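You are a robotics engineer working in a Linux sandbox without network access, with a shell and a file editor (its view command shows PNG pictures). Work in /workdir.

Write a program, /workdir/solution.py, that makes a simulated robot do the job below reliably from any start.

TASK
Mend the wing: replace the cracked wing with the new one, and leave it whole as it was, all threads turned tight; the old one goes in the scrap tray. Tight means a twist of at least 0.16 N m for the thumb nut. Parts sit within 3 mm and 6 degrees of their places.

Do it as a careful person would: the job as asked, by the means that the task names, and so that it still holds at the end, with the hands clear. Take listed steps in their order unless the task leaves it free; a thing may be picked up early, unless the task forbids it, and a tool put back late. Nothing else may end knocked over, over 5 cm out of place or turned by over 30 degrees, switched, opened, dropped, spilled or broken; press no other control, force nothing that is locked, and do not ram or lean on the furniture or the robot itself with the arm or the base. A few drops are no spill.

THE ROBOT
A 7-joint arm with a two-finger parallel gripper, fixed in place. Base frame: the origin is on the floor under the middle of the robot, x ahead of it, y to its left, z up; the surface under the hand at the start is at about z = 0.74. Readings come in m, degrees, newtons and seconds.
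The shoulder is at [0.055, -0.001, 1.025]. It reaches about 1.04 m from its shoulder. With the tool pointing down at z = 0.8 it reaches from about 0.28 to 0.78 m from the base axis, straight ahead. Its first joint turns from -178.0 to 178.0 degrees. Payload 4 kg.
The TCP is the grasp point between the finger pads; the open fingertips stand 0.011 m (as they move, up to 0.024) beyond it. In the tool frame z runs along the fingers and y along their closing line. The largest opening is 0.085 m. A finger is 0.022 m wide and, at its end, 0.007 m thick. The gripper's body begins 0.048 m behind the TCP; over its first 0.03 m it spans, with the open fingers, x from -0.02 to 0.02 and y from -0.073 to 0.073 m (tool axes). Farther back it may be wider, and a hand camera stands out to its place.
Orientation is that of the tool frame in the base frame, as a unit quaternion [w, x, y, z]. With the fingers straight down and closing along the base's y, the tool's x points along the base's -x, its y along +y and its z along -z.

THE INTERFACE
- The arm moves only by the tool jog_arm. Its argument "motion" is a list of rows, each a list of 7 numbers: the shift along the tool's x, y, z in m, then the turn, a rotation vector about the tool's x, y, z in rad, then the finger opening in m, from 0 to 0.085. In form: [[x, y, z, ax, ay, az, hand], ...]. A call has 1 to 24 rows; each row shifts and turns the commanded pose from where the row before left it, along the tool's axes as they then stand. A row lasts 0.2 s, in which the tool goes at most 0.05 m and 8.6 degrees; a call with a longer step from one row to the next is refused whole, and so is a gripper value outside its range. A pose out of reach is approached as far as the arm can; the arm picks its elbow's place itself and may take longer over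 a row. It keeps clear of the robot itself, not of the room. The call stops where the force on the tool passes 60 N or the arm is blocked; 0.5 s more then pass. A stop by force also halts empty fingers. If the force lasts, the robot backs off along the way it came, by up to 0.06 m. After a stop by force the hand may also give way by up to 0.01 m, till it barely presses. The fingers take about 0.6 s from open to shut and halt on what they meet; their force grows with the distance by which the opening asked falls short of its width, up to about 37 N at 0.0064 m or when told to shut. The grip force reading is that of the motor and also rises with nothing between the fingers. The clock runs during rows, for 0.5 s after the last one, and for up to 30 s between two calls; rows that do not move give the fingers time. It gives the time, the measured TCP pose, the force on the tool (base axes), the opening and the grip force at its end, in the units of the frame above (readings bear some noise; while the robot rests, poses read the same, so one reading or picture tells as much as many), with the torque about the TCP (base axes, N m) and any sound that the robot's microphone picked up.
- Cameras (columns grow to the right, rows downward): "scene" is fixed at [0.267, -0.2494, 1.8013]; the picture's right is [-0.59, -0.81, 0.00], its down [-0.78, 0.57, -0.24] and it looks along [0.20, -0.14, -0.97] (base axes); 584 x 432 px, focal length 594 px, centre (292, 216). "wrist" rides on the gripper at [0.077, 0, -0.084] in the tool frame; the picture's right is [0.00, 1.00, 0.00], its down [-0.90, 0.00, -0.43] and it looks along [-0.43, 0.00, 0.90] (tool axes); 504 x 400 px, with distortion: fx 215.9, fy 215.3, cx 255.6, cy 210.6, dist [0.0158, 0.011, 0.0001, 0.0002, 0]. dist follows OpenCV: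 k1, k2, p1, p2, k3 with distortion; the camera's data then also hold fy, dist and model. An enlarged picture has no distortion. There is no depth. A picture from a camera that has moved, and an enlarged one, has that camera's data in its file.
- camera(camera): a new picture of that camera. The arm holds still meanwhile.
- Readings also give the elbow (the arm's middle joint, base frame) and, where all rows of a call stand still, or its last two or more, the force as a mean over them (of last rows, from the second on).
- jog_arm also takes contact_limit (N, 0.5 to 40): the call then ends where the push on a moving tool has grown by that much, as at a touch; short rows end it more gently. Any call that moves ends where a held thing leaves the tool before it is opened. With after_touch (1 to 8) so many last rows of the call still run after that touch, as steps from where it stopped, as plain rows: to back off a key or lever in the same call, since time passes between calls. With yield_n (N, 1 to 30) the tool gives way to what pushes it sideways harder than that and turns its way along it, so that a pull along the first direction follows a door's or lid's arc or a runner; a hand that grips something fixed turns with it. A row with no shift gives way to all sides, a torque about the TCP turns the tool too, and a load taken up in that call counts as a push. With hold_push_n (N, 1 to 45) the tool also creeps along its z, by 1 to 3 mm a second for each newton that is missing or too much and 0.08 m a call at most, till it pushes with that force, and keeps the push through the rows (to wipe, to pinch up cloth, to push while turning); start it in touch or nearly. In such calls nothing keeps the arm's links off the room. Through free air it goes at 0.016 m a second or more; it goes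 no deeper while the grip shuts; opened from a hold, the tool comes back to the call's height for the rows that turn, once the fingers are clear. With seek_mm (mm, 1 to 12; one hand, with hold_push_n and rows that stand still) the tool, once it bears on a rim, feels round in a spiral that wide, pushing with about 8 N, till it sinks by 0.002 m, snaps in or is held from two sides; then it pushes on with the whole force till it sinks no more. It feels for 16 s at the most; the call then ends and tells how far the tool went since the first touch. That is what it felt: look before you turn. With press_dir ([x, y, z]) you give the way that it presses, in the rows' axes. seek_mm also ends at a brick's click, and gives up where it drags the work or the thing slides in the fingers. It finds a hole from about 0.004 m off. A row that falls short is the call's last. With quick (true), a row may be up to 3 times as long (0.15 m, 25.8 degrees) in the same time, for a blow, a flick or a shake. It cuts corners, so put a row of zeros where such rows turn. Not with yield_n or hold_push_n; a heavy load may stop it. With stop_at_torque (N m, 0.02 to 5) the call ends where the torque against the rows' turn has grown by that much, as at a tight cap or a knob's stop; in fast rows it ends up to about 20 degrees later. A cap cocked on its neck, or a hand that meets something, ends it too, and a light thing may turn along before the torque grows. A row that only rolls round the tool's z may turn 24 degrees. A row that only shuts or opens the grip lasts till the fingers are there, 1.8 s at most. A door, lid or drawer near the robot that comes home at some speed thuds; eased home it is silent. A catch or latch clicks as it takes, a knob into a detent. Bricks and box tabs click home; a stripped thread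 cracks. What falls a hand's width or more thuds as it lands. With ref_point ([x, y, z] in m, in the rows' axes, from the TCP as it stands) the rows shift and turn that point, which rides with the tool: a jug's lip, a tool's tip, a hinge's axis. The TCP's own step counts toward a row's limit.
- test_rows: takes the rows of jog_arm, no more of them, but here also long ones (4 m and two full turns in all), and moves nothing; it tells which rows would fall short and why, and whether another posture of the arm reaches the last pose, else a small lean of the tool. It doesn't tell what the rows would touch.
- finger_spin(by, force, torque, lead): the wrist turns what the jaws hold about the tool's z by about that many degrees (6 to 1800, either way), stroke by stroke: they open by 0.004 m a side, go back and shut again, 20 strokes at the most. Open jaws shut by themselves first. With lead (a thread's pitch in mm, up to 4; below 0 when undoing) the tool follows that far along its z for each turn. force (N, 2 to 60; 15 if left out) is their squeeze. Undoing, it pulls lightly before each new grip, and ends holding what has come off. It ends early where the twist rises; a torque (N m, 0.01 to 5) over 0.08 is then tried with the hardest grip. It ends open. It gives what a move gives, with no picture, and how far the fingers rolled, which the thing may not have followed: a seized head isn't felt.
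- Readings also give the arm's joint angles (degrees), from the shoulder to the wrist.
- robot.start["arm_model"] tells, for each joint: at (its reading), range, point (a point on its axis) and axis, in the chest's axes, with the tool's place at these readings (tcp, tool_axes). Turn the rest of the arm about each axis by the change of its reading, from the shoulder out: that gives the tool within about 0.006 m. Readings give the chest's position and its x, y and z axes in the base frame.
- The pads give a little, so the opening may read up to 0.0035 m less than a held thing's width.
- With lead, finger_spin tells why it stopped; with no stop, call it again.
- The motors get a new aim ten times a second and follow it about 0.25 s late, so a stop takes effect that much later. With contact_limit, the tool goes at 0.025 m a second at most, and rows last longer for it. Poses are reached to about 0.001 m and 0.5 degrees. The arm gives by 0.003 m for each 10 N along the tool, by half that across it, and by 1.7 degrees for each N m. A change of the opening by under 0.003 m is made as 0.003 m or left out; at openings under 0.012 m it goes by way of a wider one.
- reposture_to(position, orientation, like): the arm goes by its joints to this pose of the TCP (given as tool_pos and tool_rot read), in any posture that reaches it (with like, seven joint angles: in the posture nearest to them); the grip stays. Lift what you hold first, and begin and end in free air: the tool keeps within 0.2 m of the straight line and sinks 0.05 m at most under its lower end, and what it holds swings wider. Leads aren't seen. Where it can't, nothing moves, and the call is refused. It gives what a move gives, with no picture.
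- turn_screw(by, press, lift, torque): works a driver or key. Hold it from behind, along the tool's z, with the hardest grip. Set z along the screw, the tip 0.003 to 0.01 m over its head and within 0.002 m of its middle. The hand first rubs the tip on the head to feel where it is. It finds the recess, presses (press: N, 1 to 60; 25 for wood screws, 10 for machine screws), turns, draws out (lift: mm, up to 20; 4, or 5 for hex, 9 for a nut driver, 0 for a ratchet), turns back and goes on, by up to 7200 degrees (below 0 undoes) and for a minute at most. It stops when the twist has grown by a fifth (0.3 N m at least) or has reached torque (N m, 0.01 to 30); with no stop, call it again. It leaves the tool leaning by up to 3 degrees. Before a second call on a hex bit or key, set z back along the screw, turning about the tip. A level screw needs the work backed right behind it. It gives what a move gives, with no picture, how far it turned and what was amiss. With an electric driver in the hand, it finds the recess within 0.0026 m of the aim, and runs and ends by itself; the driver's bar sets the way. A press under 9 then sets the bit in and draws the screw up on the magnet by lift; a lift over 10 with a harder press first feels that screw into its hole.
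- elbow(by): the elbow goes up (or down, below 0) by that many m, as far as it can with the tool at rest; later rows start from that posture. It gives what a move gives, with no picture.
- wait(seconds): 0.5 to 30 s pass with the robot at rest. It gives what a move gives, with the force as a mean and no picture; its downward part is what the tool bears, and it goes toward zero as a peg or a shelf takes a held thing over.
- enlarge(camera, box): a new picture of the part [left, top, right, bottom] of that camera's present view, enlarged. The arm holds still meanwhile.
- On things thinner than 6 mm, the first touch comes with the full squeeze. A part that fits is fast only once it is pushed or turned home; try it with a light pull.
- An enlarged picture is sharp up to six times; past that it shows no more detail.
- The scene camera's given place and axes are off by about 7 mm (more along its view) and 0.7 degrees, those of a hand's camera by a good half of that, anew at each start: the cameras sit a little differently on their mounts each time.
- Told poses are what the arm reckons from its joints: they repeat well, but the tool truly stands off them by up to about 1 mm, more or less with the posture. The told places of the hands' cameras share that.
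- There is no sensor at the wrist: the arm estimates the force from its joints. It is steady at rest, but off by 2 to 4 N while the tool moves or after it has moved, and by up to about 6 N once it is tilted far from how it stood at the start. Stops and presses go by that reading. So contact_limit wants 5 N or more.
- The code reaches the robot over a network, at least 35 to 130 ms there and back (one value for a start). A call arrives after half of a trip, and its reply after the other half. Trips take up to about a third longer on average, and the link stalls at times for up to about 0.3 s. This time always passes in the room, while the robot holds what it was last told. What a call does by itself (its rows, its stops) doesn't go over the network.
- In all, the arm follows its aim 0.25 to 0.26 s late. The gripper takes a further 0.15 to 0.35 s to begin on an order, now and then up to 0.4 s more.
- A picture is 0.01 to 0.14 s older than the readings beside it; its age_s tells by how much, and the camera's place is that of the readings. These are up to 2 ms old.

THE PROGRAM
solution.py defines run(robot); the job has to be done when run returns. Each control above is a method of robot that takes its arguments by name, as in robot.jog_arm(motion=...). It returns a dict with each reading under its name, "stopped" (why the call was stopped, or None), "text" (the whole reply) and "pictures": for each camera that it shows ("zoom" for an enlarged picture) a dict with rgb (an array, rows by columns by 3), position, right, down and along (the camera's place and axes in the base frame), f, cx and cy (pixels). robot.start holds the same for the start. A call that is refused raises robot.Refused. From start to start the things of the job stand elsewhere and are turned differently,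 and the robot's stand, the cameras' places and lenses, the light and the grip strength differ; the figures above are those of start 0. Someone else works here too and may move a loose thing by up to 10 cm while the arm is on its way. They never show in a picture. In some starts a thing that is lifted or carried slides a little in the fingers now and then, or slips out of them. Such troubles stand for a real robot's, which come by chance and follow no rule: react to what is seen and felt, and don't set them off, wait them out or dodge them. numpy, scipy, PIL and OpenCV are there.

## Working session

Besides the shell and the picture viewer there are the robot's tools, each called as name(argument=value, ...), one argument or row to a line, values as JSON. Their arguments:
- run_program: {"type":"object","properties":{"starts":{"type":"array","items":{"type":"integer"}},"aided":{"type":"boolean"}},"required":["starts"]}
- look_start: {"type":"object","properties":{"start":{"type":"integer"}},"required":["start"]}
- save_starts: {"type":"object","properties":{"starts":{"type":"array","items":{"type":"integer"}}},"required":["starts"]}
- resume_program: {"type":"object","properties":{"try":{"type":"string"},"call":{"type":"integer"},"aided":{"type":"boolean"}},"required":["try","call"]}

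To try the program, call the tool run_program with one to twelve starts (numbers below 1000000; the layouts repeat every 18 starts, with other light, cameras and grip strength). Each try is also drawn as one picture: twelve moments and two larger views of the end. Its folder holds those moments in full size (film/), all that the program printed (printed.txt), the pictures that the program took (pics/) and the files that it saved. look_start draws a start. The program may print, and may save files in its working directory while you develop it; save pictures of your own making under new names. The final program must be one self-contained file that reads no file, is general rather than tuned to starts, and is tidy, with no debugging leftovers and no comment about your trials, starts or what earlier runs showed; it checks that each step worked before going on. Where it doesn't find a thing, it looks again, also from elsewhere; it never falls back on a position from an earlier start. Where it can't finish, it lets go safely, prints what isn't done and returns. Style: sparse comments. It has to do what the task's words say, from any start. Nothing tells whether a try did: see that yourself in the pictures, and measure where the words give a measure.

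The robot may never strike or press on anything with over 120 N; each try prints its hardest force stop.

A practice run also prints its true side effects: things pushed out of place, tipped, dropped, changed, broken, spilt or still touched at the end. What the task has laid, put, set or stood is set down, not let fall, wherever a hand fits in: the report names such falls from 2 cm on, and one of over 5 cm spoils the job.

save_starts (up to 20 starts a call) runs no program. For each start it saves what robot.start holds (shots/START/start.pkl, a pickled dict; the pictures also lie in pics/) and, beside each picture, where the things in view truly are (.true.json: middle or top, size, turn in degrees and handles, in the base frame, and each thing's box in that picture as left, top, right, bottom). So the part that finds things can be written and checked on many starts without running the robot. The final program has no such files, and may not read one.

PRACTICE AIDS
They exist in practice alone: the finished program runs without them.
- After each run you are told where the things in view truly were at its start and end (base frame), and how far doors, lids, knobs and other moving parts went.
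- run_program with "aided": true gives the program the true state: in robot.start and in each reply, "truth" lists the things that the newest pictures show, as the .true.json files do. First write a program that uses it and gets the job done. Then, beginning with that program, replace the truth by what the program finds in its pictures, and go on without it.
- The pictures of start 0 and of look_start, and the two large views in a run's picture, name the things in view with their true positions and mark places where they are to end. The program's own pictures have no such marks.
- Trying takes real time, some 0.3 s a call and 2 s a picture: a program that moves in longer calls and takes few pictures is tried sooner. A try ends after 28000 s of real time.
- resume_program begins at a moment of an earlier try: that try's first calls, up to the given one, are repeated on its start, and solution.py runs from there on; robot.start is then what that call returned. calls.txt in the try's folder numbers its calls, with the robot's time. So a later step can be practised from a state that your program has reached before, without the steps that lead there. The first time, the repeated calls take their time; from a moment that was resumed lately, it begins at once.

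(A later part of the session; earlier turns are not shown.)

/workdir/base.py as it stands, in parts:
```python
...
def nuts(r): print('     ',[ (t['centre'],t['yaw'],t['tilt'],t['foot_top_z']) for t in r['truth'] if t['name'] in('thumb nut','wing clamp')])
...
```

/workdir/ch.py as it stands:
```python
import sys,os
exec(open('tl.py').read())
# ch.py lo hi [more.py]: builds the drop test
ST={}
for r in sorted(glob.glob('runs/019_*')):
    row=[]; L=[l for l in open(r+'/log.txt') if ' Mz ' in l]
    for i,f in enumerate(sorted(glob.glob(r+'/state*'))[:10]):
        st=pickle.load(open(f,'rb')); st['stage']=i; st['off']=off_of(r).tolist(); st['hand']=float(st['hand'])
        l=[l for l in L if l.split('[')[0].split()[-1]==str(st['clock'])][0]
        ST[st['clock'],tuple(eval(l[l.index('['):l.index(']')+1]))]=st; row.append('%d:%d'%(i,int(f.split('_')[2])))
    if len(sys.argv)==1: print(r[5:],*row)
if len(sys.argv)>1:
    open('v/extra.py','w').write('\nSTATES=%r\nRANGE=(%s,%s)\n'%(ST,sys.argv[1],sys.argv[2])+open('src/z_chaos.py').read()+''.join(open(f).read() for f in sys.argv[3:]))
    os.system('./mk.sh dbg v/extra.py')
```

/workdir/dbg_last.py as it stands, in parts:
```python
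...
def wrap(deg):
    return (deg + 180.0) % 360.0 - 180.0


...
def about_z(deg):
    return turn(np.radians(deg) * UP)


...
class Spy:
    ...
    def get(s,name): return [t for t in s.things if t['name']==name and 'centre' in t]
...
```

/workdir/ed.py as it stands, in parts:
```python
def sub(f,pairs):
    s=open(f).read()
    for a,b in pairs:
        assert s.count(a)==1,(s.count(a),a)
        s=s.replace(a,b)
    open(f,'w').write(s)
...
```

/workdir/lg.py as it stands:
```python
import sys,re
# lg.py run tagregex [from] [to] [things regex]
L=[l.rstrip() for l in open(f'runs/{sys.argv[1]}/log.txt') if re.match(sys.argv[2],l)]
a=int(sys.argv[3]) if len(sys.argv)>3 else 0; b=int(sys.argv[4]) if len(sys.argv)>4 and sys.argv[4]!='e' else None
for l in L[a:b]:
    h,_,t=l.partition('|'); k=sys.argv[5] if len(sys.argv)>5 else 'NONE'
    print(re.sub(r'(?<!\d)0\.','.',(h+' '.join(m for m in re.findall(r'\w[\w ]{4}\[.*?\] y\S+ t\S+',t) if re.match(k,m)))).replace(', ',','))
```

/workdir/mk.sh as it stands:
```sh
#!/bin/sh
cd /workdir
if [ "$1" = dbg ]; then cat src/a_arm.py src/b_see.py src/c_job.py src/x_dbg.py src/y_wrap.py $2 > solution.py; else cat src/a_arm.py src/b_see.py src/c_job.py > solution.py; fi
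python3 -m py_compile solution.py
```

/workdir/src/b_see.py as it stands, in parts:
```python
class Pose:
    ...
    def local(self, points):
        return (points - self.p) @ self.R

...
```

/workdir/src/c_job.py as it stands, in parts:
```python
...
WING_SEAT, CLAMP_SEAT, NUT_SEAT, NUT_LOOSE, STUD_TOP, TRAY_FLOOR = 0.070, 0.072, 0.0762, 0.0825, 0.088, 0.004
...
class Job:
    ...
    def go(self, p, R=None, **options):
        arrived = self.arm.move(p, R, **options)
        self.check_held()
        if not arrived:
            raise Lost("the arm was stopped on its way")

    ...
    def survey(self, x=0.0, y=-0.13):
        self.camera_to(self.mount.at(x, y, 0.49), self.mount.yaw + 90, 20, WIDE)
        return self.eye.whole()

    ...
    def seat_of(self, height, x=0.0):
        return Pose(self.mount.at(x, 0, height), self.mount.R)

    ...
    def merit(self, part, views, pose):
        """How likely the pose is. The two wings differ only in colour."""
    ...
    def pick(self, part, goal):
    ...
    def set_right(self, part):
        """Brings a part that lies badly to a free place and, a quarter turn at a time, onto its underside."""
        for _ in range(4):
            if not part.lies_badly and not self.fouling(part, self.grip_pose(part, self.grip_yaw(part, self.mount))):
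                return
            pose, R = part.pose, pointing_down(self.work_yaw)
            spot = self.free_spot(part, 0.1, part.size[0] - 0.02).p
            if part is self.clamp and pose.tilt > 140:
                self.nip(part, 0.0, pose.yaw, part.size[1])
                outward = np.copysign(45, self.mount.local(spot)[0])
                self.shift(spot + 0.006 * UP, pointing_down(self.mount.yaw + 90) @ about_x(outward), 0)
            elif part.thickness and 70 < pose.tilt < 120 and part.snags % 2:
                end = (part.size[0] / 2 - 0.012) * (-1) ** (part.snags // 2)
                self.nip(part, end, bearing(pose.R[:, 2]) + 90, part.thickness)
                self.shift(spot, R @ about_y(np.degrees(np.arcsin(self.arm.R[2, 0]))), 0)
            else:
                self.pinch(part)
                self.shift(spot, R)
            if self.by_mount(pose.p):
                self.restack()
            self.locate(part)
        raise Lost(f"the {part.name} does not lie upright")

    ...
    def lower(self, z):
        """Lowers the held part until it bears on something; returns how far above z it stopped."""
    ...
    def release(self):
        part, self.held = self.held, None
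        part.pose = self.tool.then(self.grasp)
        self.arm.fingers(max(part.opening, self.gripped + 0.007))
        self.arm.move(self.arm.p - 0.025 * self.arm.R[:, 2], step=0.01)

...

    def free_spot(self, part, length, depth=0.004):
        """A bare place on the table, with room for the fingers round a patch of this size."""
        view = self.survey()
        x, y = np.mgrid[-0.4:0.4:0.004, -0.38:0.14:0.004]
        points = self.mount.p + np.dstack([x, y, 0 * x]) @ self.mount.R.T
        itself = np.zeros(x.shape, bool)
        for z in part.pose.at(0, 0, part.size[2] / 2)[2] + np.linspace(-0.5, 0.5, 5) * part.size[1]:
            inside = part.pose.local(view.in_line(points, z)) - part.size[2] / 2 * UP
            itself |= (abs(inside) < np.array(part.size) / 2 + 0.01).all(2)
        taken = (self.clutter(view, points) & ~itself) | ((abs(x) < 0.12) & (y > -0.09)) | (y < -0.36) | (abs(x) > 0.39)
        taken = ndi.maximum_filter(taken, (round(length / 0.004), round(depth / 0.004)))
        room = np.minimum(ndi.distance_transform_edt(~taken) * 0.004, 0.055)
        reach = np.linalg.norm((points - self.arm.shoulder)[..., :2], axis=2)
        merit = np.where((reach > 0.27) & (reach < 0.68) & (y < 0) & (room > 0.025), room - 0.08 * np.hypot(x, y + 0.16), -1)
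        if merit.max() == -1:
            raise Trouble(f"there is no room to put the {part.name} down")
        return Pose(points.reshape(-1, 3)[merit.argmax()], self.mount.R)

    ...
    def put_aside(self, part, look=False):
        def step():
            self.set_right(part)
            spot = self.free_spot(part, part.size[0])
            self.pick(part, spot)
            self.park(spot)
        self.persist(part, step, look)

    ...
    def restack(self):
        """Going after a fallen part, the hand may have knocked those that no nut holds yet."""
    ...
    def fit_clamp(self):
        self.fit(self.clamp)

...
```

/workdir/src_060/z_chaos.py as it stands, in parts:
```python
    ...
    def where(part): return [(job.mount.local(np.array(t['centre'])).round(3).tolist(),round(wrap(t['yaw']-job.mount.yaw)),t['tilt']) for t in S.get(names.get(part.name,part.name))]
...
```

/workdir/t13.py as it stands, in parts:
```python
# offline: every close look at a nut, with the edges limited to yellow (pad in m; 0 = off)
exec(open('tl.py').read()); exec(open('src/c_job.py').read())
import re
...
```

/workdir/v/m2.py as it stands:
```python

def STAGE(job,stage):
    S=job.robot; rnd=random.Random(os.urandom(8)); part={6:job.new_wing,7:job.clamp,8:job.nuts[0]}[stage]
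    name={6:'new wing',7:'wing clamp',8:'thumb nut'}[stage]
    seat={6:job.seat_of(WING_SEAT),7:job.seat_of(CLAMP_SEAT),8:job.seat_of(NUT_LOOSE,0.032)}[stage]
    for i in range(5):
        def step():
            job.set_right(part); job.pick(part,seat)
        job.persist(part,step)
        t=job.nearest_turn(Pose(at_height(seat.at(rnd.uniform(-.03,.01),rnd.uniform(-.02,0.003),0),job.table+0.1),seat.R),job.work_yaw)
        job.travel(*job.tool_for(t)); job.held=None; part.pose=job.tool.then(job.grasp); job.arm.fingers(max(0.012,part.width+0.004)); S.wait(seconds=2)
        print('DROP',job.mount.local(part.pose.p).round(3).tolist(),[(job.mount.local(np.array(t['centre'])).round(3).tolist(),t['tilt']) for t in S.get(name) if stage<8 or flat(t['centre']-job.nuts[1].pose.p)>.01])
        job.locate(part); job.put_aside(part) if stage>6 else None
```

```bash
cd /workdir; python3 lg.py 066_start146 '[<!]  (locate|seize|shift|take|restack|park)|   fit' 0 e thumb | cut -c1-210
```

```text
   fit P([.5295,-.3153,.7459] y8.8 t.0) r0 merit -.309
   fit P([.5141,-.3189,.7527] y-2.5 t.0) r0 merit -.182
   fit P([.4924,-.3113,.7521] y.0 t90.0) r90 merit -.331
   fit P([.4923,-.3115,.7561] y.0 t110.0) r110 merit -.330
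   fit P([.4922,-.3117,.7509] y.0 t65.0) r65 merit -.303
   fit P([.4649,-.3864,.7434] y5.3 t.0) r0 merit .038
   fit P([.4648,-.3864,.7439] y-5.0 t.0) r0 merit .026
   fit P([.4722,-.3778,.7502] y-39.4 t92.0) r92 merit .081
   fit P([.4697,-.3788,.7549] y-31.9 t106.4) r107 merit .194
<  locate None P([.4697,-.3788,.7549] y-31.9 t106.4) thumb[.466,-.385,.753] y-15.0 t107 thumb[.422,-.293,.747] y157.0 t0
!  seize Lost('the wing is in the way of this grip on the second nut') thumb[.466,-.385,.753] y-15.0 t107 thumb[.422,-.293,.747] y157.0 t0
   fit P([.4736,-.3639,.7364] y-5.0 t.0) r0 merit -.048
   fit P([.4638,-.3852,.7535] y.3 t.0) r0 merit .007
   fit P([.4741,-.3798,.7503] y132.2 t88.7) r89 merit -.095
   fit P([.4693,-.3786,.7555] y-29.6 t105.8) r106 merit .181
<  locate None P([.4693,-.3786,.7555] y-29.6 t105.8) thumb[.466,-.385,.753] y-15.0 t107 thumb[.422,-.293,.747] y157.0 t0
<  take None  thumb[.466,-.385,.76] y-27.0 t89 thumb[.422,-.293,.747] y157.0 t0
<  seize None  thumb[.466,-.385,.76] y-27.0 t89 thumb[.422,-.293,.747] y157.0 t0
<  shift None  thumb[.67,-.17,.752] y45.0 t90 thumb[.422,-.293,.747] y157.0 t0
<  restack None  thumb[.67,-.17,.752] y45.0 t90 thumb[.422,-.293,.747] y157.0 t0
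   fit P([.675,-.1728,.7399] y7.3 t18.6) r-13 merit .071
   fit P([.6753,-.1721,.74] y-7.0 t17.8) r-7 merit .052
   fit P([.6655,-.1648,.7526] y45.1 t88.8) r89 merit .194
<  locate None P([.6655,-.1648,.7526] y45.1 t88.8) thumb[.67,-.17,.752] y45.0 t90 thumb[.422,-.293,.747] y157.0 t0
<  take None  thumb[.671,-.17,.76] y46.0 t90 thumb[.422,-.293,.747] y157.0 t0
<  seize None  thumb[.671,-.17,.76] y46.0 t90 thumb[.422,-.293,.747] y157.0 t0
<  shift None  thumb[.297,-.212,.747] y-162.0 t0 thumb[.422,-.293,.747] y157.0 t0
   fit P([.2977,-.2121,.7401] y14.1 t.0) r0 merit .309
<  locate None P([.2977,-.2121,.7401] y14.1 t.0) thumb[.297,-.212,.747] y-162.0 t0 thumb[.422,-.293,.747] y157.0 t0
<  take None  thumb[.297,-.213,.754] y-162.0 t1 thumb[.422,-.293,.747] y157.0 t0
<  park None  thumb[.654,-.189,.747] y-162.0 t0
```

View /workdir/runs/066_start146/film.png

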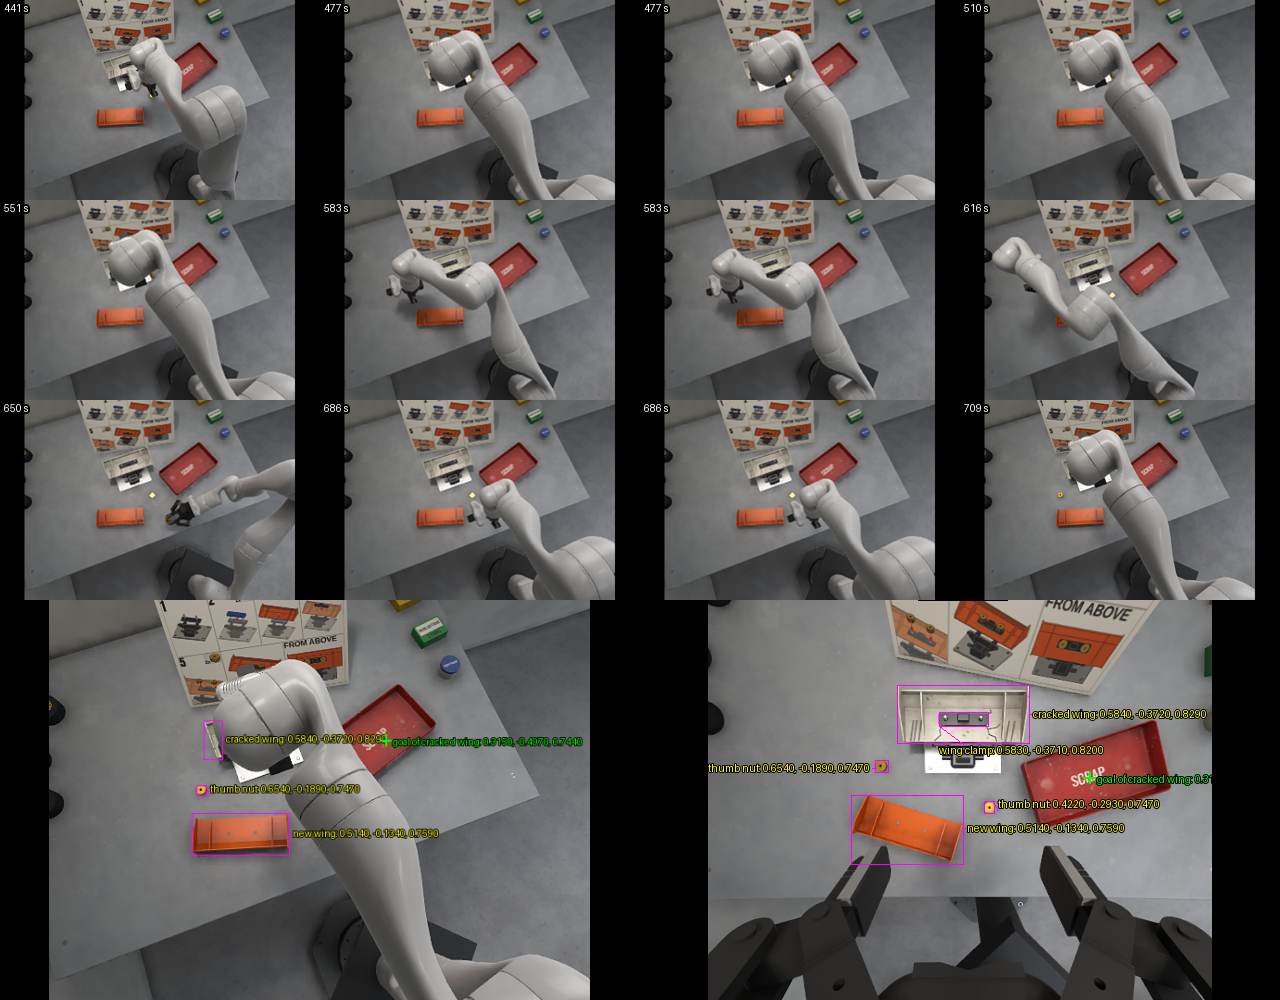

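```bash
cd /workdir && cat > v/m5.py <<'E'

STATES={k:v for k,v in STATES.items() if v['stage']==7 and abs(v['poses'][0][0][0]-0.3)<0.01}
def STAGE(job,stage):
    job.clamp.pose=job.seat_of(0.1,0.02); job.arm.hand=0.0275; job.unsecured=[job.new_wing]
    job.fit_clamp()
E
cat > v/m6.py <<'E'

STATES={k:v for k,v in STATES.items() if v['stage']==8 and abs(v['poses'][0][0][0]-0.3)<0.01}
def STAGE(job,stage):
    job.nuts[0].pose=job.seat_of(0.1,0.02); job.arm.hand=0.0275; job.unsecured=[job.new_wing,job.clamp]
    job.put_aside(job.nuts[0],True)
E
python3 ch.py 900 1000 v/m5.py
```

```text
(no output)
```

resume_program(
  try="048_start22",
  call=308,
  aided=true,
)

```text
start 22: the program ran to its end; ended at 873 s after 98 calls; force stops 0; side effects: none; picture: runs/067_start22/film.png
truly, at the start (base frame, m): new wing middle [0.512, -0.494, 0.759], turned 96.0 degrees; wing clamp middle [0.3, -0.575, 0.82], turned -180.0 degrees; thumb nut middle [0.332, -0.575, 0.823], turned -180.0 degrees; thumb nut middle [0.268, -0.575, 0.823], turned -180.0 degrees; cracked wing middle [0.3, -0.576, 0.829], turned -180.0 degrees; scrap top [0.003, -0.487, 0.744], turned 179.0 degrees; scrap tray middle [0.003, -0.487, 0.758], turned 179.0 degrees; wing leaflet middle [0.265, -0.78, 0.873], turned 168.0 degrees
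truly, at the end (base frame, m): new wing middle [0.3, -0.576, 0.829], turned -180.0 degrees; wing clamp middle [0.3, -0.575, 0.82], turned -180.0 degrees; thumb nut middle [0.3, -0.327, 0.747], turned -1.0 degrees; thumb nut middle [0.349, -0.39, 0.747], turned 98.0 degrees; cracked wing middle [0.001, -0.489, 0.763], turned 179.0 degrees; scrap top [0.003, -0.487, 0.744], turned 179.0 degrees
Trying again: the fingers met something at the clamp.
OK stage 7
[[([-0.0, -0.0, 0.08], 0, 0)]]
```

resume_program(
  try="049_start22",
  call=527,
  aided=true,
)

```text
start 22: the program ran to its end; ended at 1729 s after 226 calls; force stops 0; side effects: none; picture: runs/068_start22/film.png
truly, at the start (base frame, m): new wing middle [0.512, -0.494, 0.759], turned 96.0 degrees; wing clamp middle [0.3, -0.575, 0.82], turned -180.0 degrees; thumb nut middle [0.332, -0.575, 0.823], turned -180.0 degrees; thumb nut middle [0.268, -0.575, 0.823], turned -180.0 degrees; cracked wing middle [0.3, -0.576, 0.829], turned -180.0 degrees; scrap top [0.003, -0.487, 0.744], turned 179.0 degrees; scrap tray middle [0.003, -0.487, 0.758], turned 179.0 degrees; wing leaflet middle [0.265, -0.78, 0.873], turned 168.0 degrees
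truly, at the end (base frame, m): new wing middle [0.3, -0.576, 0.829], turned 180.0 degrees; wing clamp middle [0.3, -0.575, 0.82], turned 0.0 degrees; thumb nut middle [0.301, -0.325, 0.747], turned -11.0 degrees; thumb nut middle [0.349, -0.39, 0.747], turned 97.0 degrees; cracked wing middle [0.001, -0.489, 0.763], turned 179.0 degrees; scrap top [0.003, -0.487, 0.744], turned 179.0 degrees
Trying again: the clamp does not lie upright.
OK stage 7
[[([-0.0, -0.0, 0.08], -180, 0)]]
```

```bash
cd /workdir && python3 lg.py 068_start22 '[<!]  (locate|shift|take|restack|park)|>  (nip|pinch|shift)' 0 e wing | cut -c1-170; python3 ch.py 900 1000 v/m6.py
```

```text
<  locate None P([.2906,-.4287,.7555] y66.2 t180.0) wing [.291,-.429,.748] y-114.0 t180
>  nip (clamp,.0000,66.2134,.0220)
<  take None  wing [.291,-.428,.754] y-114.0 t180
>  shift ([.4799,-.3993,.7463],..,0)
<  shift None  wing [.478,-.403,.748] y-84.0 t180
<  locate None P([.4781,-.4035,.7557] y96.0 t180.0) wing [.478,-.403,.748] y-84.0 t180
>  nip (clamp,.0000,95.9816,.0220)
<  take None  wing [.478,-.403,.754] y-83.0 t180
>  shift ([.6,-.3434,.7463],..,0)
<  shift None  wing [.599,-.347,.748] y-104.0 t180
<  locate None P([.5987,-.3477,.7547] y75.7 t180.0) wing [.599,-.347,.748] y-104.0 t180
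>  nip (clamp,.0000,75.6955,.0220)
<  take None  wing [.598,-.347,.755] y-104.0 t180
>  shift ([.4679,-.4113,.7463],..,0)
<  shift None  wing [.464,-.41,.748] y-84.0 t180
<  locate None P([.4635,-.4105,.756] y96.3 t180.0) wing [.464,-.41,.748] y-84.0 t180
>  nip (clamp,.0000,96.2594,.0220)
<  take None  wing [.463,-.41,.754] y-84.0 t180
>  shift ([.5959,-.4154,.7463],..,0)
<  shift None  wing [.6,-.42,.748] y-92.0 t180
<  locate None P([.5999,-.4207,.7562] y87.7 t180.0) wing [.6,-.42,.748] y-92.0 t180
<  locate None P([.6,-.4206,.756] y87.8 t180.0) wing [.6,-.42,.748] y-92.0 t180
>  nip (clamp,.0000,87.7590,.0220)
<  take None  wing [.6,-.421,.754] y-92.0 t180
>  shift ([.4719,-.4073,.7463],..,0)
<  shift None  wing [.471,-.41,.748] y-82.0 t180
<  locate None P([.4706,-.4101,.7557] y98.2 t180.0) wing [.471,-.41,.748] y-82.0 t180
>  nip (clamp,.0000,98.2456,.0220)
<  take None  wing [.471,-.41,.754] y-82.0 t180
>  shift ([.2,-.3192,.7463],..,0)
<  shift None  wing [.211,-.319,.749] y-90.0 t108
<  locate None P([.2187,-.3192,.7504] y-89.7 t107.9) wing [.211,-.319,.749] y-90.0 t108
>  pinch (clamp)
<  take None  wing [.211,-.318,.755] y-90.0 t109
>  shift ([.4799,-.3993,.7403],..)
<  shift None  wing [.476,-.401,.748] y91.0 t0
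<  locate None P([.4761,-.4018,.7403] y91.0 t.0) wing [.476,-.401,.748] y91.0 t0
<  take None  wing [.477,-.401,.754] y91.0 t1
```

resume_program(
  try="053_start22",
  call=386,
  aided=true,
)

```text
start 22: the program ran to its end; ended at 877 s after 69 calls; force stops 0; side effects: none; picture: runs/069_start22/film.png
truly, at the start (base frame, m): new wing middle [0.512, -0.494, 0.759], turned 96.0 degrees; wing clamp middle [0.3, -0.575, 0.82], turned -180.0 degrees; thumb nut middle [0.332, -0.575, 0.823], turned -180.0 degrees; thumb nut middle [0.268, -0.575, 0.823], turned -180.0 degrees; cracked wing middle [0.3, -0.576, 0.829], turned -180.0 degrees; scrap top [0.003, -0.487, 0.744], turned 179.0 degrees; scrap tray middle [0.003, -0.487, 0.758], turned 179.0 degrees; wing leaflet middle [0.265, -0.78, 0.873], turned 168.0 degrees
truly, at the end (base frame, m): new wing middle [0.3, -0.577, 0.829], turned 179.0 degrees; wing clamp middle [0.3, -0.575, 0.82], turned 179.0 degrees; thumb nut middle [0.3, -0.327, 0.747], turned -1.0 degrees; thumb nut middle [0.22, -0.376, 0.747], turned 109.0 degrees; cracked wing middle [0.001, -0.489, 0.763], turned 179.0 degrees; scrap top [0.003, -0.487, 0.744], turned 179.0 degrees
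OK stage 8
[[([-0.0, -0.248, 0.007], 179, 0), ([0.08, -0.199, 0.007], -71, 0)]]
```

resume_program(
  try="054_start22",
  call=480,
  aided=true,
)

```text
start 22: the program ran to its end; ended at 1445 s after 181 calls; force stops 0; side effects: none; picture: runs/070_start22/film.png
truly, at the start (base frame, m): new wing middle [0.512, -0.494, 0.759], turned 96.0 degrees; wing clamp middle [0.3, -0.575, 0.82], turned -180.0 degrees; thumb nut middle [0.332, -0.575, 0.823], turned -180.0 degrees; thumb nut middle [0.268, -0.575, 0.823], turned -180.0 degrees; cracked wing middle [0.3, -0.576, 0.829], turned -180.0 degrees; scrap top [0.003, -0.487, 0.744], turned 179.0 degrees; scrap tray middle [0.003, -0.487, 0.758], turned 179.0 degrees; wing leaflet middle [0.265, -0.78, 0.873], turned 168.0 degrees
truly, at the end (base frame, m): new wing middle [0.3, -0.577, 0.829], turned 180.0 degrees; wing clamp middle [0.3, -0.575, 0.82], turned 180.0 degrees; thumb nut middle [0.302, -0.321, 0.747], turned 10.0 degrees; thumb nut middle [0.338, -0.403, 0.747], turned 106.0 degrees; cracked wing middle [0.001, -0.489, 0.763], turned 179.0 degrees; scrap top [0.003, -0.487, 0.744], turned 179.0 degrees
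Trying again: the fingers met something at the first nut.
Trying again: the fingers met something at the first nut.
Trying again: the fingers met something at the first nut.
Trying again: the first nut is not where it was.
OK stage 8
[[([-0.002, -0.254, 0.007], -170, 0), ([-0.038, -0.172, 0.007], -74, 0)]]
```

```bash
cd /workdir && python3 lg.py 068_start22 '(set_down|lower|[<>]  lower)' 0 40 wing | cut -c1-190; python3 lg.py 070_start22 '[<!]  (locate|shift|take|restack|park|pick)|>  (nip|pinch|shift)' 0 e thumb | cut -c1-190
```

```text
set_down 1335.0 [.4976,-.399,.8906] y-93.6 l36.6 F [1.1,2.1,-1.7] Mz .02 w .0221 31.5 J-30,74,6,16,20,117,-55   wing [.482,-.401,.869] y-91.0 t143
set_down 1339.8 [.497,-.3984,.7973] y-92.7 l37.9 F [-.5,.8,-1.5] Mz .08 w .0221 31.0 J-30,81,6,18,19,110,-58   wing [.481,-.4,.776] y-90.0 t142
>  lower (.7654)
lower 1342.6 [.4974,-.3987,.7774] y-92.7 l37.9 F [.2,.9,-1.5] Mz .16 w .0221 31.5 J-30,83,6,18,19,109,-59   wing [.482,-.401,.757] y-90.0 t142
<  lower -.0029  wing [.482,-.401,.757] y-90.0 t142
set_down 1343.8 [.4976,-.3988,.7776] y-92.7 l37.9 F [.3,.9,-1.3] Mz .17 w .0288 .1 J-30,83,6,18,19,109,-59   wing [.478,-.403,.748] y-84.0 t180
set_down 1345.0 [.5132,-.3967,.7977] y-93.4 l36.1 F [.0,.6,-2.7] Mz .04 w .0288 .0 J-29,81,6,16,19,109,-60   wing [.478,-.403,.748] y-84.0 t180
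set_down 1383.6 [.6136,-.3392,.8898] y-96.0 l23.9 F [-.4,1.2,.7] Mz -.03 w .0221 31.6 J-21,71,9,18,12,104,-69   wing [.605,-.345,.865] y-93.0 t156
set_down 1388.3 [.6131,-.3392,.7978] y-95.6 l25.6 F [.7,.8,.0] Mz -.03 w .0221 32.2 J-21,78,9,18,11,100,-71   wing [.603,-.344,.774] y-93.0 t154
>  lower (.7655)
lower 1390.9 [.6132,-.3391,.7805] y-95.6 l25.6 F [.0,1.4,-.1] Mz .25 w .0221 31.7 J-21,79,9,18,11,98,-71   wing [.603,-.344,.756] y-93.0 t154
<  lower -.0020  wing [.603,-.344,.756] y-93.0 t154
set_down 1392.3 [.6132,-.3393,.7812] y-95.5 l25.4 F [.3,1.2,-.6] Mz -.02 w .0288 .1 J-21,79,9,18,11,98,-71   wing [.599,-.347,.748] y-104.0 t180
set_down 1393.5 [.6226,-.3345,.8026] y-95.7 l24.8 F [.4,1.0,-1.1] Mz -.14 w .0288 .1 J-21,79,9,16,11,101,-71   wing [.599,-.347,.748] y-104.0 t180
set_down 1429.8 [.4848,-.4091,.8896] y-93.3 l37.9 F [.5,-.4,-1.9] Mz .02 w .0221 31.8 J-31,75,8,16,20,117,-54   wing [.47,-.411,.87] y-91.0 t142
set_down 1434.6 [.4846,-.4087,.7946] y-92.3 l38.6 F [1.2,1.7,-1.8] Mz .19 w .0221 31.7 J-31,81,7,18,18,110,-57   wing [.47,-.411,.775] y-90.0 t141
>  lower (.7655)
lower 1437.2 [.4849,-.4089,.7771] y-92.3 l38.6 F [1.0,.5,-1.8] Mz .15 w .0221 31.9 J-31,83,7,18,18,109,-57   wing [.47,-.411,.758] y-90.0 t141
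<  lower -.0025  wing [.47,-.411,.758] y-90.0 t141
set_down 1438.6 [.4852,-.409,.7775] y-92.4 l39.1 F [.2,.9,-2.3] Mz .03 w .0288 .0 J-31,83,7,16,18,110,-57   wing [.464,-.41,.748] y-84.0 t180
set_down 1440.0 [.5,-.4073,.797] y-93.1 l37.1 F [.3,.2,-3.0] Mz .18 w .0288 .1 J-30,82,7,16,18,110,-58   wing [.464,-.41,.748] y-84.0 t180
set_down 1478.7 [.6072,-.4108,.8904] y-98.0 l24.8 F [1.5,.3,.4] Mz -.11 w .0221 32.2 J-26,71,5,17,19,99,-68   wing [.599,-.418,.866] y-95.0 t155
set_down 1483.3 [.6073,-.4105,.7993] y-97.7 l25.4 F [1.6,.2,-.9] Mz -.06 w .0221 31.7 J-26,78,5,18,18,94,-71   wing [.599,-.418,.775] y-95.0 t154
>  lower (.7656)
lower 1486.1 [.607,-.4104,.7802] y-97.7 l25.4 F [1.5,-.4,.1] Mz -.05 w .0221 31.9 J-26,79,5,20,18,92,-71   wing [.598,-.418,.756] y-95.0 t154
<  lower -.0028  wing [.598,-.418,.756] y-95.0 t154
set_down 1487.5 [.6071,-.4104,.7805] y-97.7 l25.4 F [1.5,-.3,.2] Mz -.06 w .0288 .0 J-26,79,5,20,18,92,-71   wing [.6,-.42,.748] y-92.0 t180
set_down 1488.8 [.615,-.4026,.8019] y-97.7 l25.2 F [.7,-.3,-.6] Mz .03 w .0288 .1 J-25,78,5,18,18,94,-72   wing [.6,-.42,.748] y-92.0 t180
set_down 1533.4 [.4887,-.4059,.8898] y-93.0 l37.4 F [.5,1.4,-2.2] Mz .05 w .0221 31.7 J-28,74,24,17,5,116,-51   wing [.473,-.409,.869] y-90.0 t142
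set_down 1538.1 [.4887,-.4057,.7966] y-92.5 l38.8 F [.5,.8,-1.8] Mz .12 w .0221 31.3 J-29,82,23,16,4,112,-54   wing [.472,-.408,.775] y-90.0 t140
>  lower (.7655)
lower 1540.9 [.4888,-.4055,.7786] y-92.6 l38.7 F [.4,.9,-2.8] Mz .11 w .0221 31.6 J-29,84,23,16,4,110,-54   wing [.472,-.408,.758] y-90.0 t141
<  lower -.0020  wing [.472,-.408,.758] y-90.0 t141
set_down 1542.3 [.4888,-.4054,.7786] y-92.6 l38.7 F [.5,.8,-2.7] Mz .1 w .0288 .0 J-29,84,23,16,4,110,-54   wing [.471,-.41,.748] y-82.0 t180
set_down 1543.5 [.5041,-.4031,.7975] y-93.3 l36.9 F [.6,1.3,-2.0] Mz .13 w .0288 .0 J-28,82,23,16,4,110,-56   wing [.471,-.41,.748] y-82.0 t180
set_down 1583.1 [.1804,-.3192,.891] y-90.2 l45.2 F [.3,.0,4.0] Mz .02 w .0221 31.8 J-113,29,-7,126,-52,54,59   wing [.199,-.319,.872] y-90.0 t135
set_down 1587.9 [.1807,-.3188,.7948] y-90.2 l45.2 F [-.8,.3,3.9] Mz -.08 w .0221 32.0 J-115,45,-11,128,-62,41,76   wing [.199,-.319,.776] y-90.0 t135
>  lower (.7655)
lower 1590.7 [.1807,-.319,.7763] y-90.2 l45.2 F [-1.2,.1,4.2] Mz .23 w .0221 31.9 J-116,49,-11,128,-64,39,80   wing [.199,-.319,.758] y-90.0 t135
<  lower -.0023  wing [.199,-.319,.758] y-90.0 t135
<  locate None P([.2984,-.3439,.7511] y70.9 t91.0) thumb[.301,-.323,.747] y10.0 t0 thumb[.305,-.346,.752] y-110.0 t90
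>  pinch (first nut)
!  take Lost('the fingers met something at the first nut') thumb[.301,-.323,.747] y10.0 t0 thumb[.305,-.346,.752] y-110.0 t90
<  locate None P([.2982,-.344,.7518] y70.8 t91.2) thumb[.301,-.323,.747] y10.0 t0 thumb[.305,-.346,.752] y-110.0 t90
>  nip (first nut,.0000,70.7417,.0140)
!  take Lost('the fingers met something at the first nut') thumb[.3,-.324,.748] y9.0 t14 thumb[.303,-.351,.752] y-110.0 t90
<  locate None P([.2968,-.349,.7513] y69.8 t90.5) thumb[.301,-.322,.747] y10.0 t0 thumb[.303,-.351,.752] y-110.0 t90
>  pinch (first nut)
!  take Lost('the fingers met something at the first nut') thumb[.301,-.322,.747] y10.0 t4 thumb[.303,-.351,.752] y-110.0 t90
<  locate None P([.2967,-.3489,.7517] y69.8 t90.3) thumb[.302,-.321,.747] y10.0 t0 thumb[.303,-.351,.752] y-110.0 t90
>  nip (first nut,-.0000,69.7440,.0140)
<  take None  thumb[.302,-.321,.747] y10.0 t0 thumb[.304,-.351,.759] y-110.0 t90
>  shift ([.4119,-.4113,.7403],..,0)
<  shift None  thumb[.302,-.321,.747] y10.0 t0 thumb[.419,-.411,.752] y180.0 t90
<  locate None P([.4189,-.4182,.752] y179.9 t90.1) thumb[.302,-.321,.747] y10.0 t0 thumb[.419,-.411,.752] y180.0 t90
>  pinch (first nut)
<  take None  thumb[.302,-.321,.747] y10.0 t0 thumb[.419,-.411,.758] y179.0 t90
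>  shift ([.2879,-.4032,.7403],..)
<  shift None  thumb[.302,-.321,.747] y10.0 t0 thumb[.283,-.403,.747] y17.0 t0
<  locate None P([.2831,-.403,.7403] y10.4 t.0) thumb[.302,-.321,.747] y10.0 t0 thumb[.283,-.403,.747] y17.0 t0
!  pick Lost('the first nut is not where it was') thumb[.302,-.321,.747] y10.0 t0 thumb[.262,-.449,.747] y17.0 t0
<  locate None P([.2617,-.4491,.7403] y2.2 t.0) thumb[.302,-.321,.747] y10.0 t0 thumb[.262,-.449,.747] y17.0 t0
<  take None  thumb[.302,-.321,.747] y10.0 t0 thumb[.261,-.449,.753] y16.0 t2
<  pick None P([.0002,-.0005,.0249] y-92.4 t179.7) world P([.2614,-.4497,.7468] y2.2 t.1) thumb[.302,-.321,.747] y10.0 t0 thumb[.261,-.449,.753] y16.0 t2
<  park None  thumb[.302,-.321,.747] y10.0 t0 thumb[.338,-.403,.747] y106.0 t0
```

```bash
cd /workdir && python3 - <<'E'
from ed import sub
sub('src/c_job.py',[("def free_spot(self, part, length, depth=0.004):","def free_spot(self, part, length, depth=0.004, far=0.68):"),
("        merit = np.where((reach > 0.27) & (reach < 0.68) & (y < 0) & (room > 0.025), room - 0.08 * np.hypot(x, y + 0.16), -1)\n",
"        merit = room - 0.08 * np.hypot(x, y + 0.16) - 0.2 * np.maximum(reach - far, 0)\n        merit[(reach < 0.27) | (reach > 0.68) | (y >= 0) | (room < 0.025)] = -1\n"),
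("self.free_spot(part, 0.1, part.size[0] - 0.02).p","self.free_spot(part, 0.1, part.size[0] - 0.02, 0.45).p")])
E
python3 ch.py 900 1000 v/m5.py
```

```text
(no output)
```

resume_program(
  try="049_start22",
  call=527,
  aided=true,
)

```text
start 22: the program ran to its end; ended at 1531 s after 130 calls; force stops 0; side effects: none; picture: runs/071_start22/film.png
truly, at the start (base frame, m): new wing middle [0.512, -0.494, 0.759], turned 96.0 degrees; wing clamp middle [0.3, -0.575, 0.82], turned -180.0 degrees; thumb nut middle [0.332, -0.575, 0.823], turned -180.0 degrees; thumb nut middle [0.268, -0.575, 0.823], turned -180.0 degrees; cracked wing middle [0.3, -0.576, 0.829], turned -180.0 degrees; scrap top [0.003, -0.487, 0.744], turned 179.0 degrees; scrap tray middle [0.003, -0.487, 0.758], turned 179.0 degrees; wing leaflet middle [0.265, -0.78, 0.873], turned 168.0 degrees
truly, at the end (base frame, m): new wing middle [0.3, -0.576, 0.829], turned 180.0 degrees; wing clamp middle [0.301, -0.575, 0.82], turned 0.0 degrees; thumb nut middle [0.301, -0.325, 0.747], turned -11.0 degrees; thumb nut middle [0.349, -0.39, 0.747], turned 97.0 degrees; cracked wing middle [0.001, -0.489, 0.763], turned 179.0 degrees; scrap top [0.003, -0.487, 0.744], turned 179.0 degrees
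OK stage 7
[[([-0.001, -0.0, 0.08], -180, 0)]]
```

```bash
cd /workdir && python3 ch.py 900 1000 v/m2.py
```

```text
(no output)
```

resume_program(
  try="019_start22",
  call=257,
  aided=true,
)

```text
start 22: the program ran to its end; ended at 1304 s after 271 calls; force stops 0; side effects: none; picture: runs/072_start22/film.png
truly, at the start (base frame, m): new wing middle [0.512, -0.494, 0.759], turned 96.0 degrees; wing clamp middle [0.3, -0.575, 0.82], turned -180.0 degrees; thumb nut middle [0.332, -0.575, 0.823], turned -180.0 degrees; thumb nut middle [0.268, -0.575, 0.823], turned -180.0 degrees; cracked wing middle [0.3, -0.576, 0.829], turned -180.0 degrees; scrap top [0.003, -0.487, 0.744], turned 179.0 degrees; scrap tray middle [0.003, -0.487, 0.758], turned 179.0 degrees; wing leaflet middle [0.265, -0.78, 0.873], turned 168.0 degrees
truly, at the end (base frame, m): wing riser middle [0.3, -0.574, 0.806], turned -180.0 degrees; new wing middle [0.324, -0.632, 0.764], turned 178.0 degrees; wing clamp middle [0.18, -0.332, 0.748], turned -180.0 degrees; thumb nut middle [0.3, -0.327, 0.747], turned -1.0 degrees; thumb nut middle [0.303, -0.395, 0.747], turned 76.0 degrees; cracked wing middle [0.001, -0.489, 0.763], turned 179.0 degrees; scrap top [0.003, -0.487, 0.744], turned 179.0 degrees
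DROP [-0.019, -0.004, 0.109] [([-0.021, 0.064, 0.043], 90)]
Trying again: the new wing is not where it was.
DROP [-0.015, -0.018, 0.109] [([-0.009, -0.138, 0.027], 11)]
Trying again: the fingers met something at the new wing.
Trying again: the fingers met something at the new wing.
DROP [-0.002, 0.0, 0.11] [([0.003, 0.081, 0.043], 90)]
DROP [-0.027, -0.004, 0.109] [([-0.024, 0.075, 0.043], 90)]
DROP [0.001, 0.0, 0.109] [([-0.024, 0.057, 0.024], 6)]
OK stage 6
[[([0.299, -0.086, 0.023], -1, 0)], [([-0.024, 0.057, 0.024], -2, 6)]]
```

```bash
cd /workdir && cat > v/m7.py <<'E'

def STAGE(job,stage):
    S=job.robot; job.unsecured=[job.new_wing,job.clamp]
    def tr(): job.survey(); print([(n,job.mount.local(np.array(t['centre'])).round(3).tolist(),round(wrap(t['yaw']-job.mount.yaw)),t['tilt']) for n in ('new wing','wing clamp') for t in S.get(n)])
    job.restack(); tr()
    job.pick(job.clamp,job.mount); job.go(job.arm.p+job.mount.R@[0.012,-0.004,0],step=0.005); job.lower(job.table+CLAMP_SEAT); job.release(); tr()
    job.restack(); tr()
    job.pick(job.new_wing,job.mount); job.go(job.arm.p+job.mount.R@[0.01,-0.005,0],about_z(12)@job.arm.R,step=0.005); job.lower(job.table+WING_SEAT); job.release(); tr()
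    job.restack(); tr(); print([p.name for p in job.unsecured])
E
python3 ch.py 900 1000 v/m7.py
```

```text
(no output)
```

resume_program(
  try="019_start22",
  call=320,
  aided=true,
)

```text
start 22: the program ran to its end; ended at 1111 s after 213 calls; force stops 0; side effects: none; picture: runs/073_start22/film.png
truly, at the start (base frame, m): new wing middle [0.512, -0.494, 0.759], turned 96.0 degrees; wing clamp middle [0.3, -0.575, 0.82], turned -180.0 degrees; thumb nut middle [0.332, -0.575, 0.823], turned -180.0 degrees; thumb nut middle [0.268, -0.575, 0.823], turned -180.0 degrees; cracked wing middle [0.3, -0.576, 0.829], turned -180.0 degrees; scrap top [0.003, -0.487, 0.744], turned 179.0 degrees; scrap tray middle [0.003, -0.487, 0.758], turned 179.0 degrees; wing leaflet middle [0.265, -0.78, 0.873], turned 168.0 degrees
truly, at the end (base frame, m): new wing middle [0.299, -0.576, 0.829], turned 180.0 degrees; wing clamp middle [0.301, -0.575, 0.82], turned 180.0 degrees; thumb nut middle [0.3, -0.327, 0.747], turned -1.0 degrees; thumb nut middle [0.301, -0.407, 0.747], turned 105.0 degrees; cracked wing middle [0.001, -0.489, 0.763], turned 179.0 degrees; scrap top [0.003, -0.487, 0.744], turned 179.0 degrees
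[('new wing', [-0.0, 0.001, 0.089], 0, 0), ('wing clamp', [-0.0, -0.0, 0.08], 0, 0)]
[('new wing', [-0.0, 0.001, 0.089], 0, 0), ('wing clamp', [0.012, -0.025, 0.082], 2, 109)]
Trying again: the fingers met something at the clamp.
[('new wing', [0.001, 0.001, 0.089], 0, 0), ('wing clamp', [-0.001, -0.0, 0.08], 0, 0)]
FAILED stage 8 the new wing is not where it was
[[([-0.0, -0.248, 0.007], 179, 0), ([-0.001, -0.168, 0.007], -75, 0)]]
```

```bash
cd /workdir && ./mk.sh && python3 names.py; awk 'length>130' solution.py | wc -l; grep -n "print(\|open(\|import " solution.py; cp solution.py cand_074.py; rm -rf src_074; cp -r src src_074
```

```text
1
1:import contextlib
2:import copy
4:import cv2
5:import numpy as np
6:from scipy import ndimage as ndi
7:from scipy.optimize import least_squares
8:from scipy.spatial import ConvexHull
9:from scipy.spatial.transform import Rotation as Rot
1144:                print(f"Trying again: {lost}.")
1265:            print(f"The {nut.name} bears {nut.twist:.2f} N m.")
1296:            print(f"Stopped: {trouble}. Not done: {', '.join(name for name, _ in steps[done:])}.")
1300:    print("The wing is replaced and both nuts are tight.")
```

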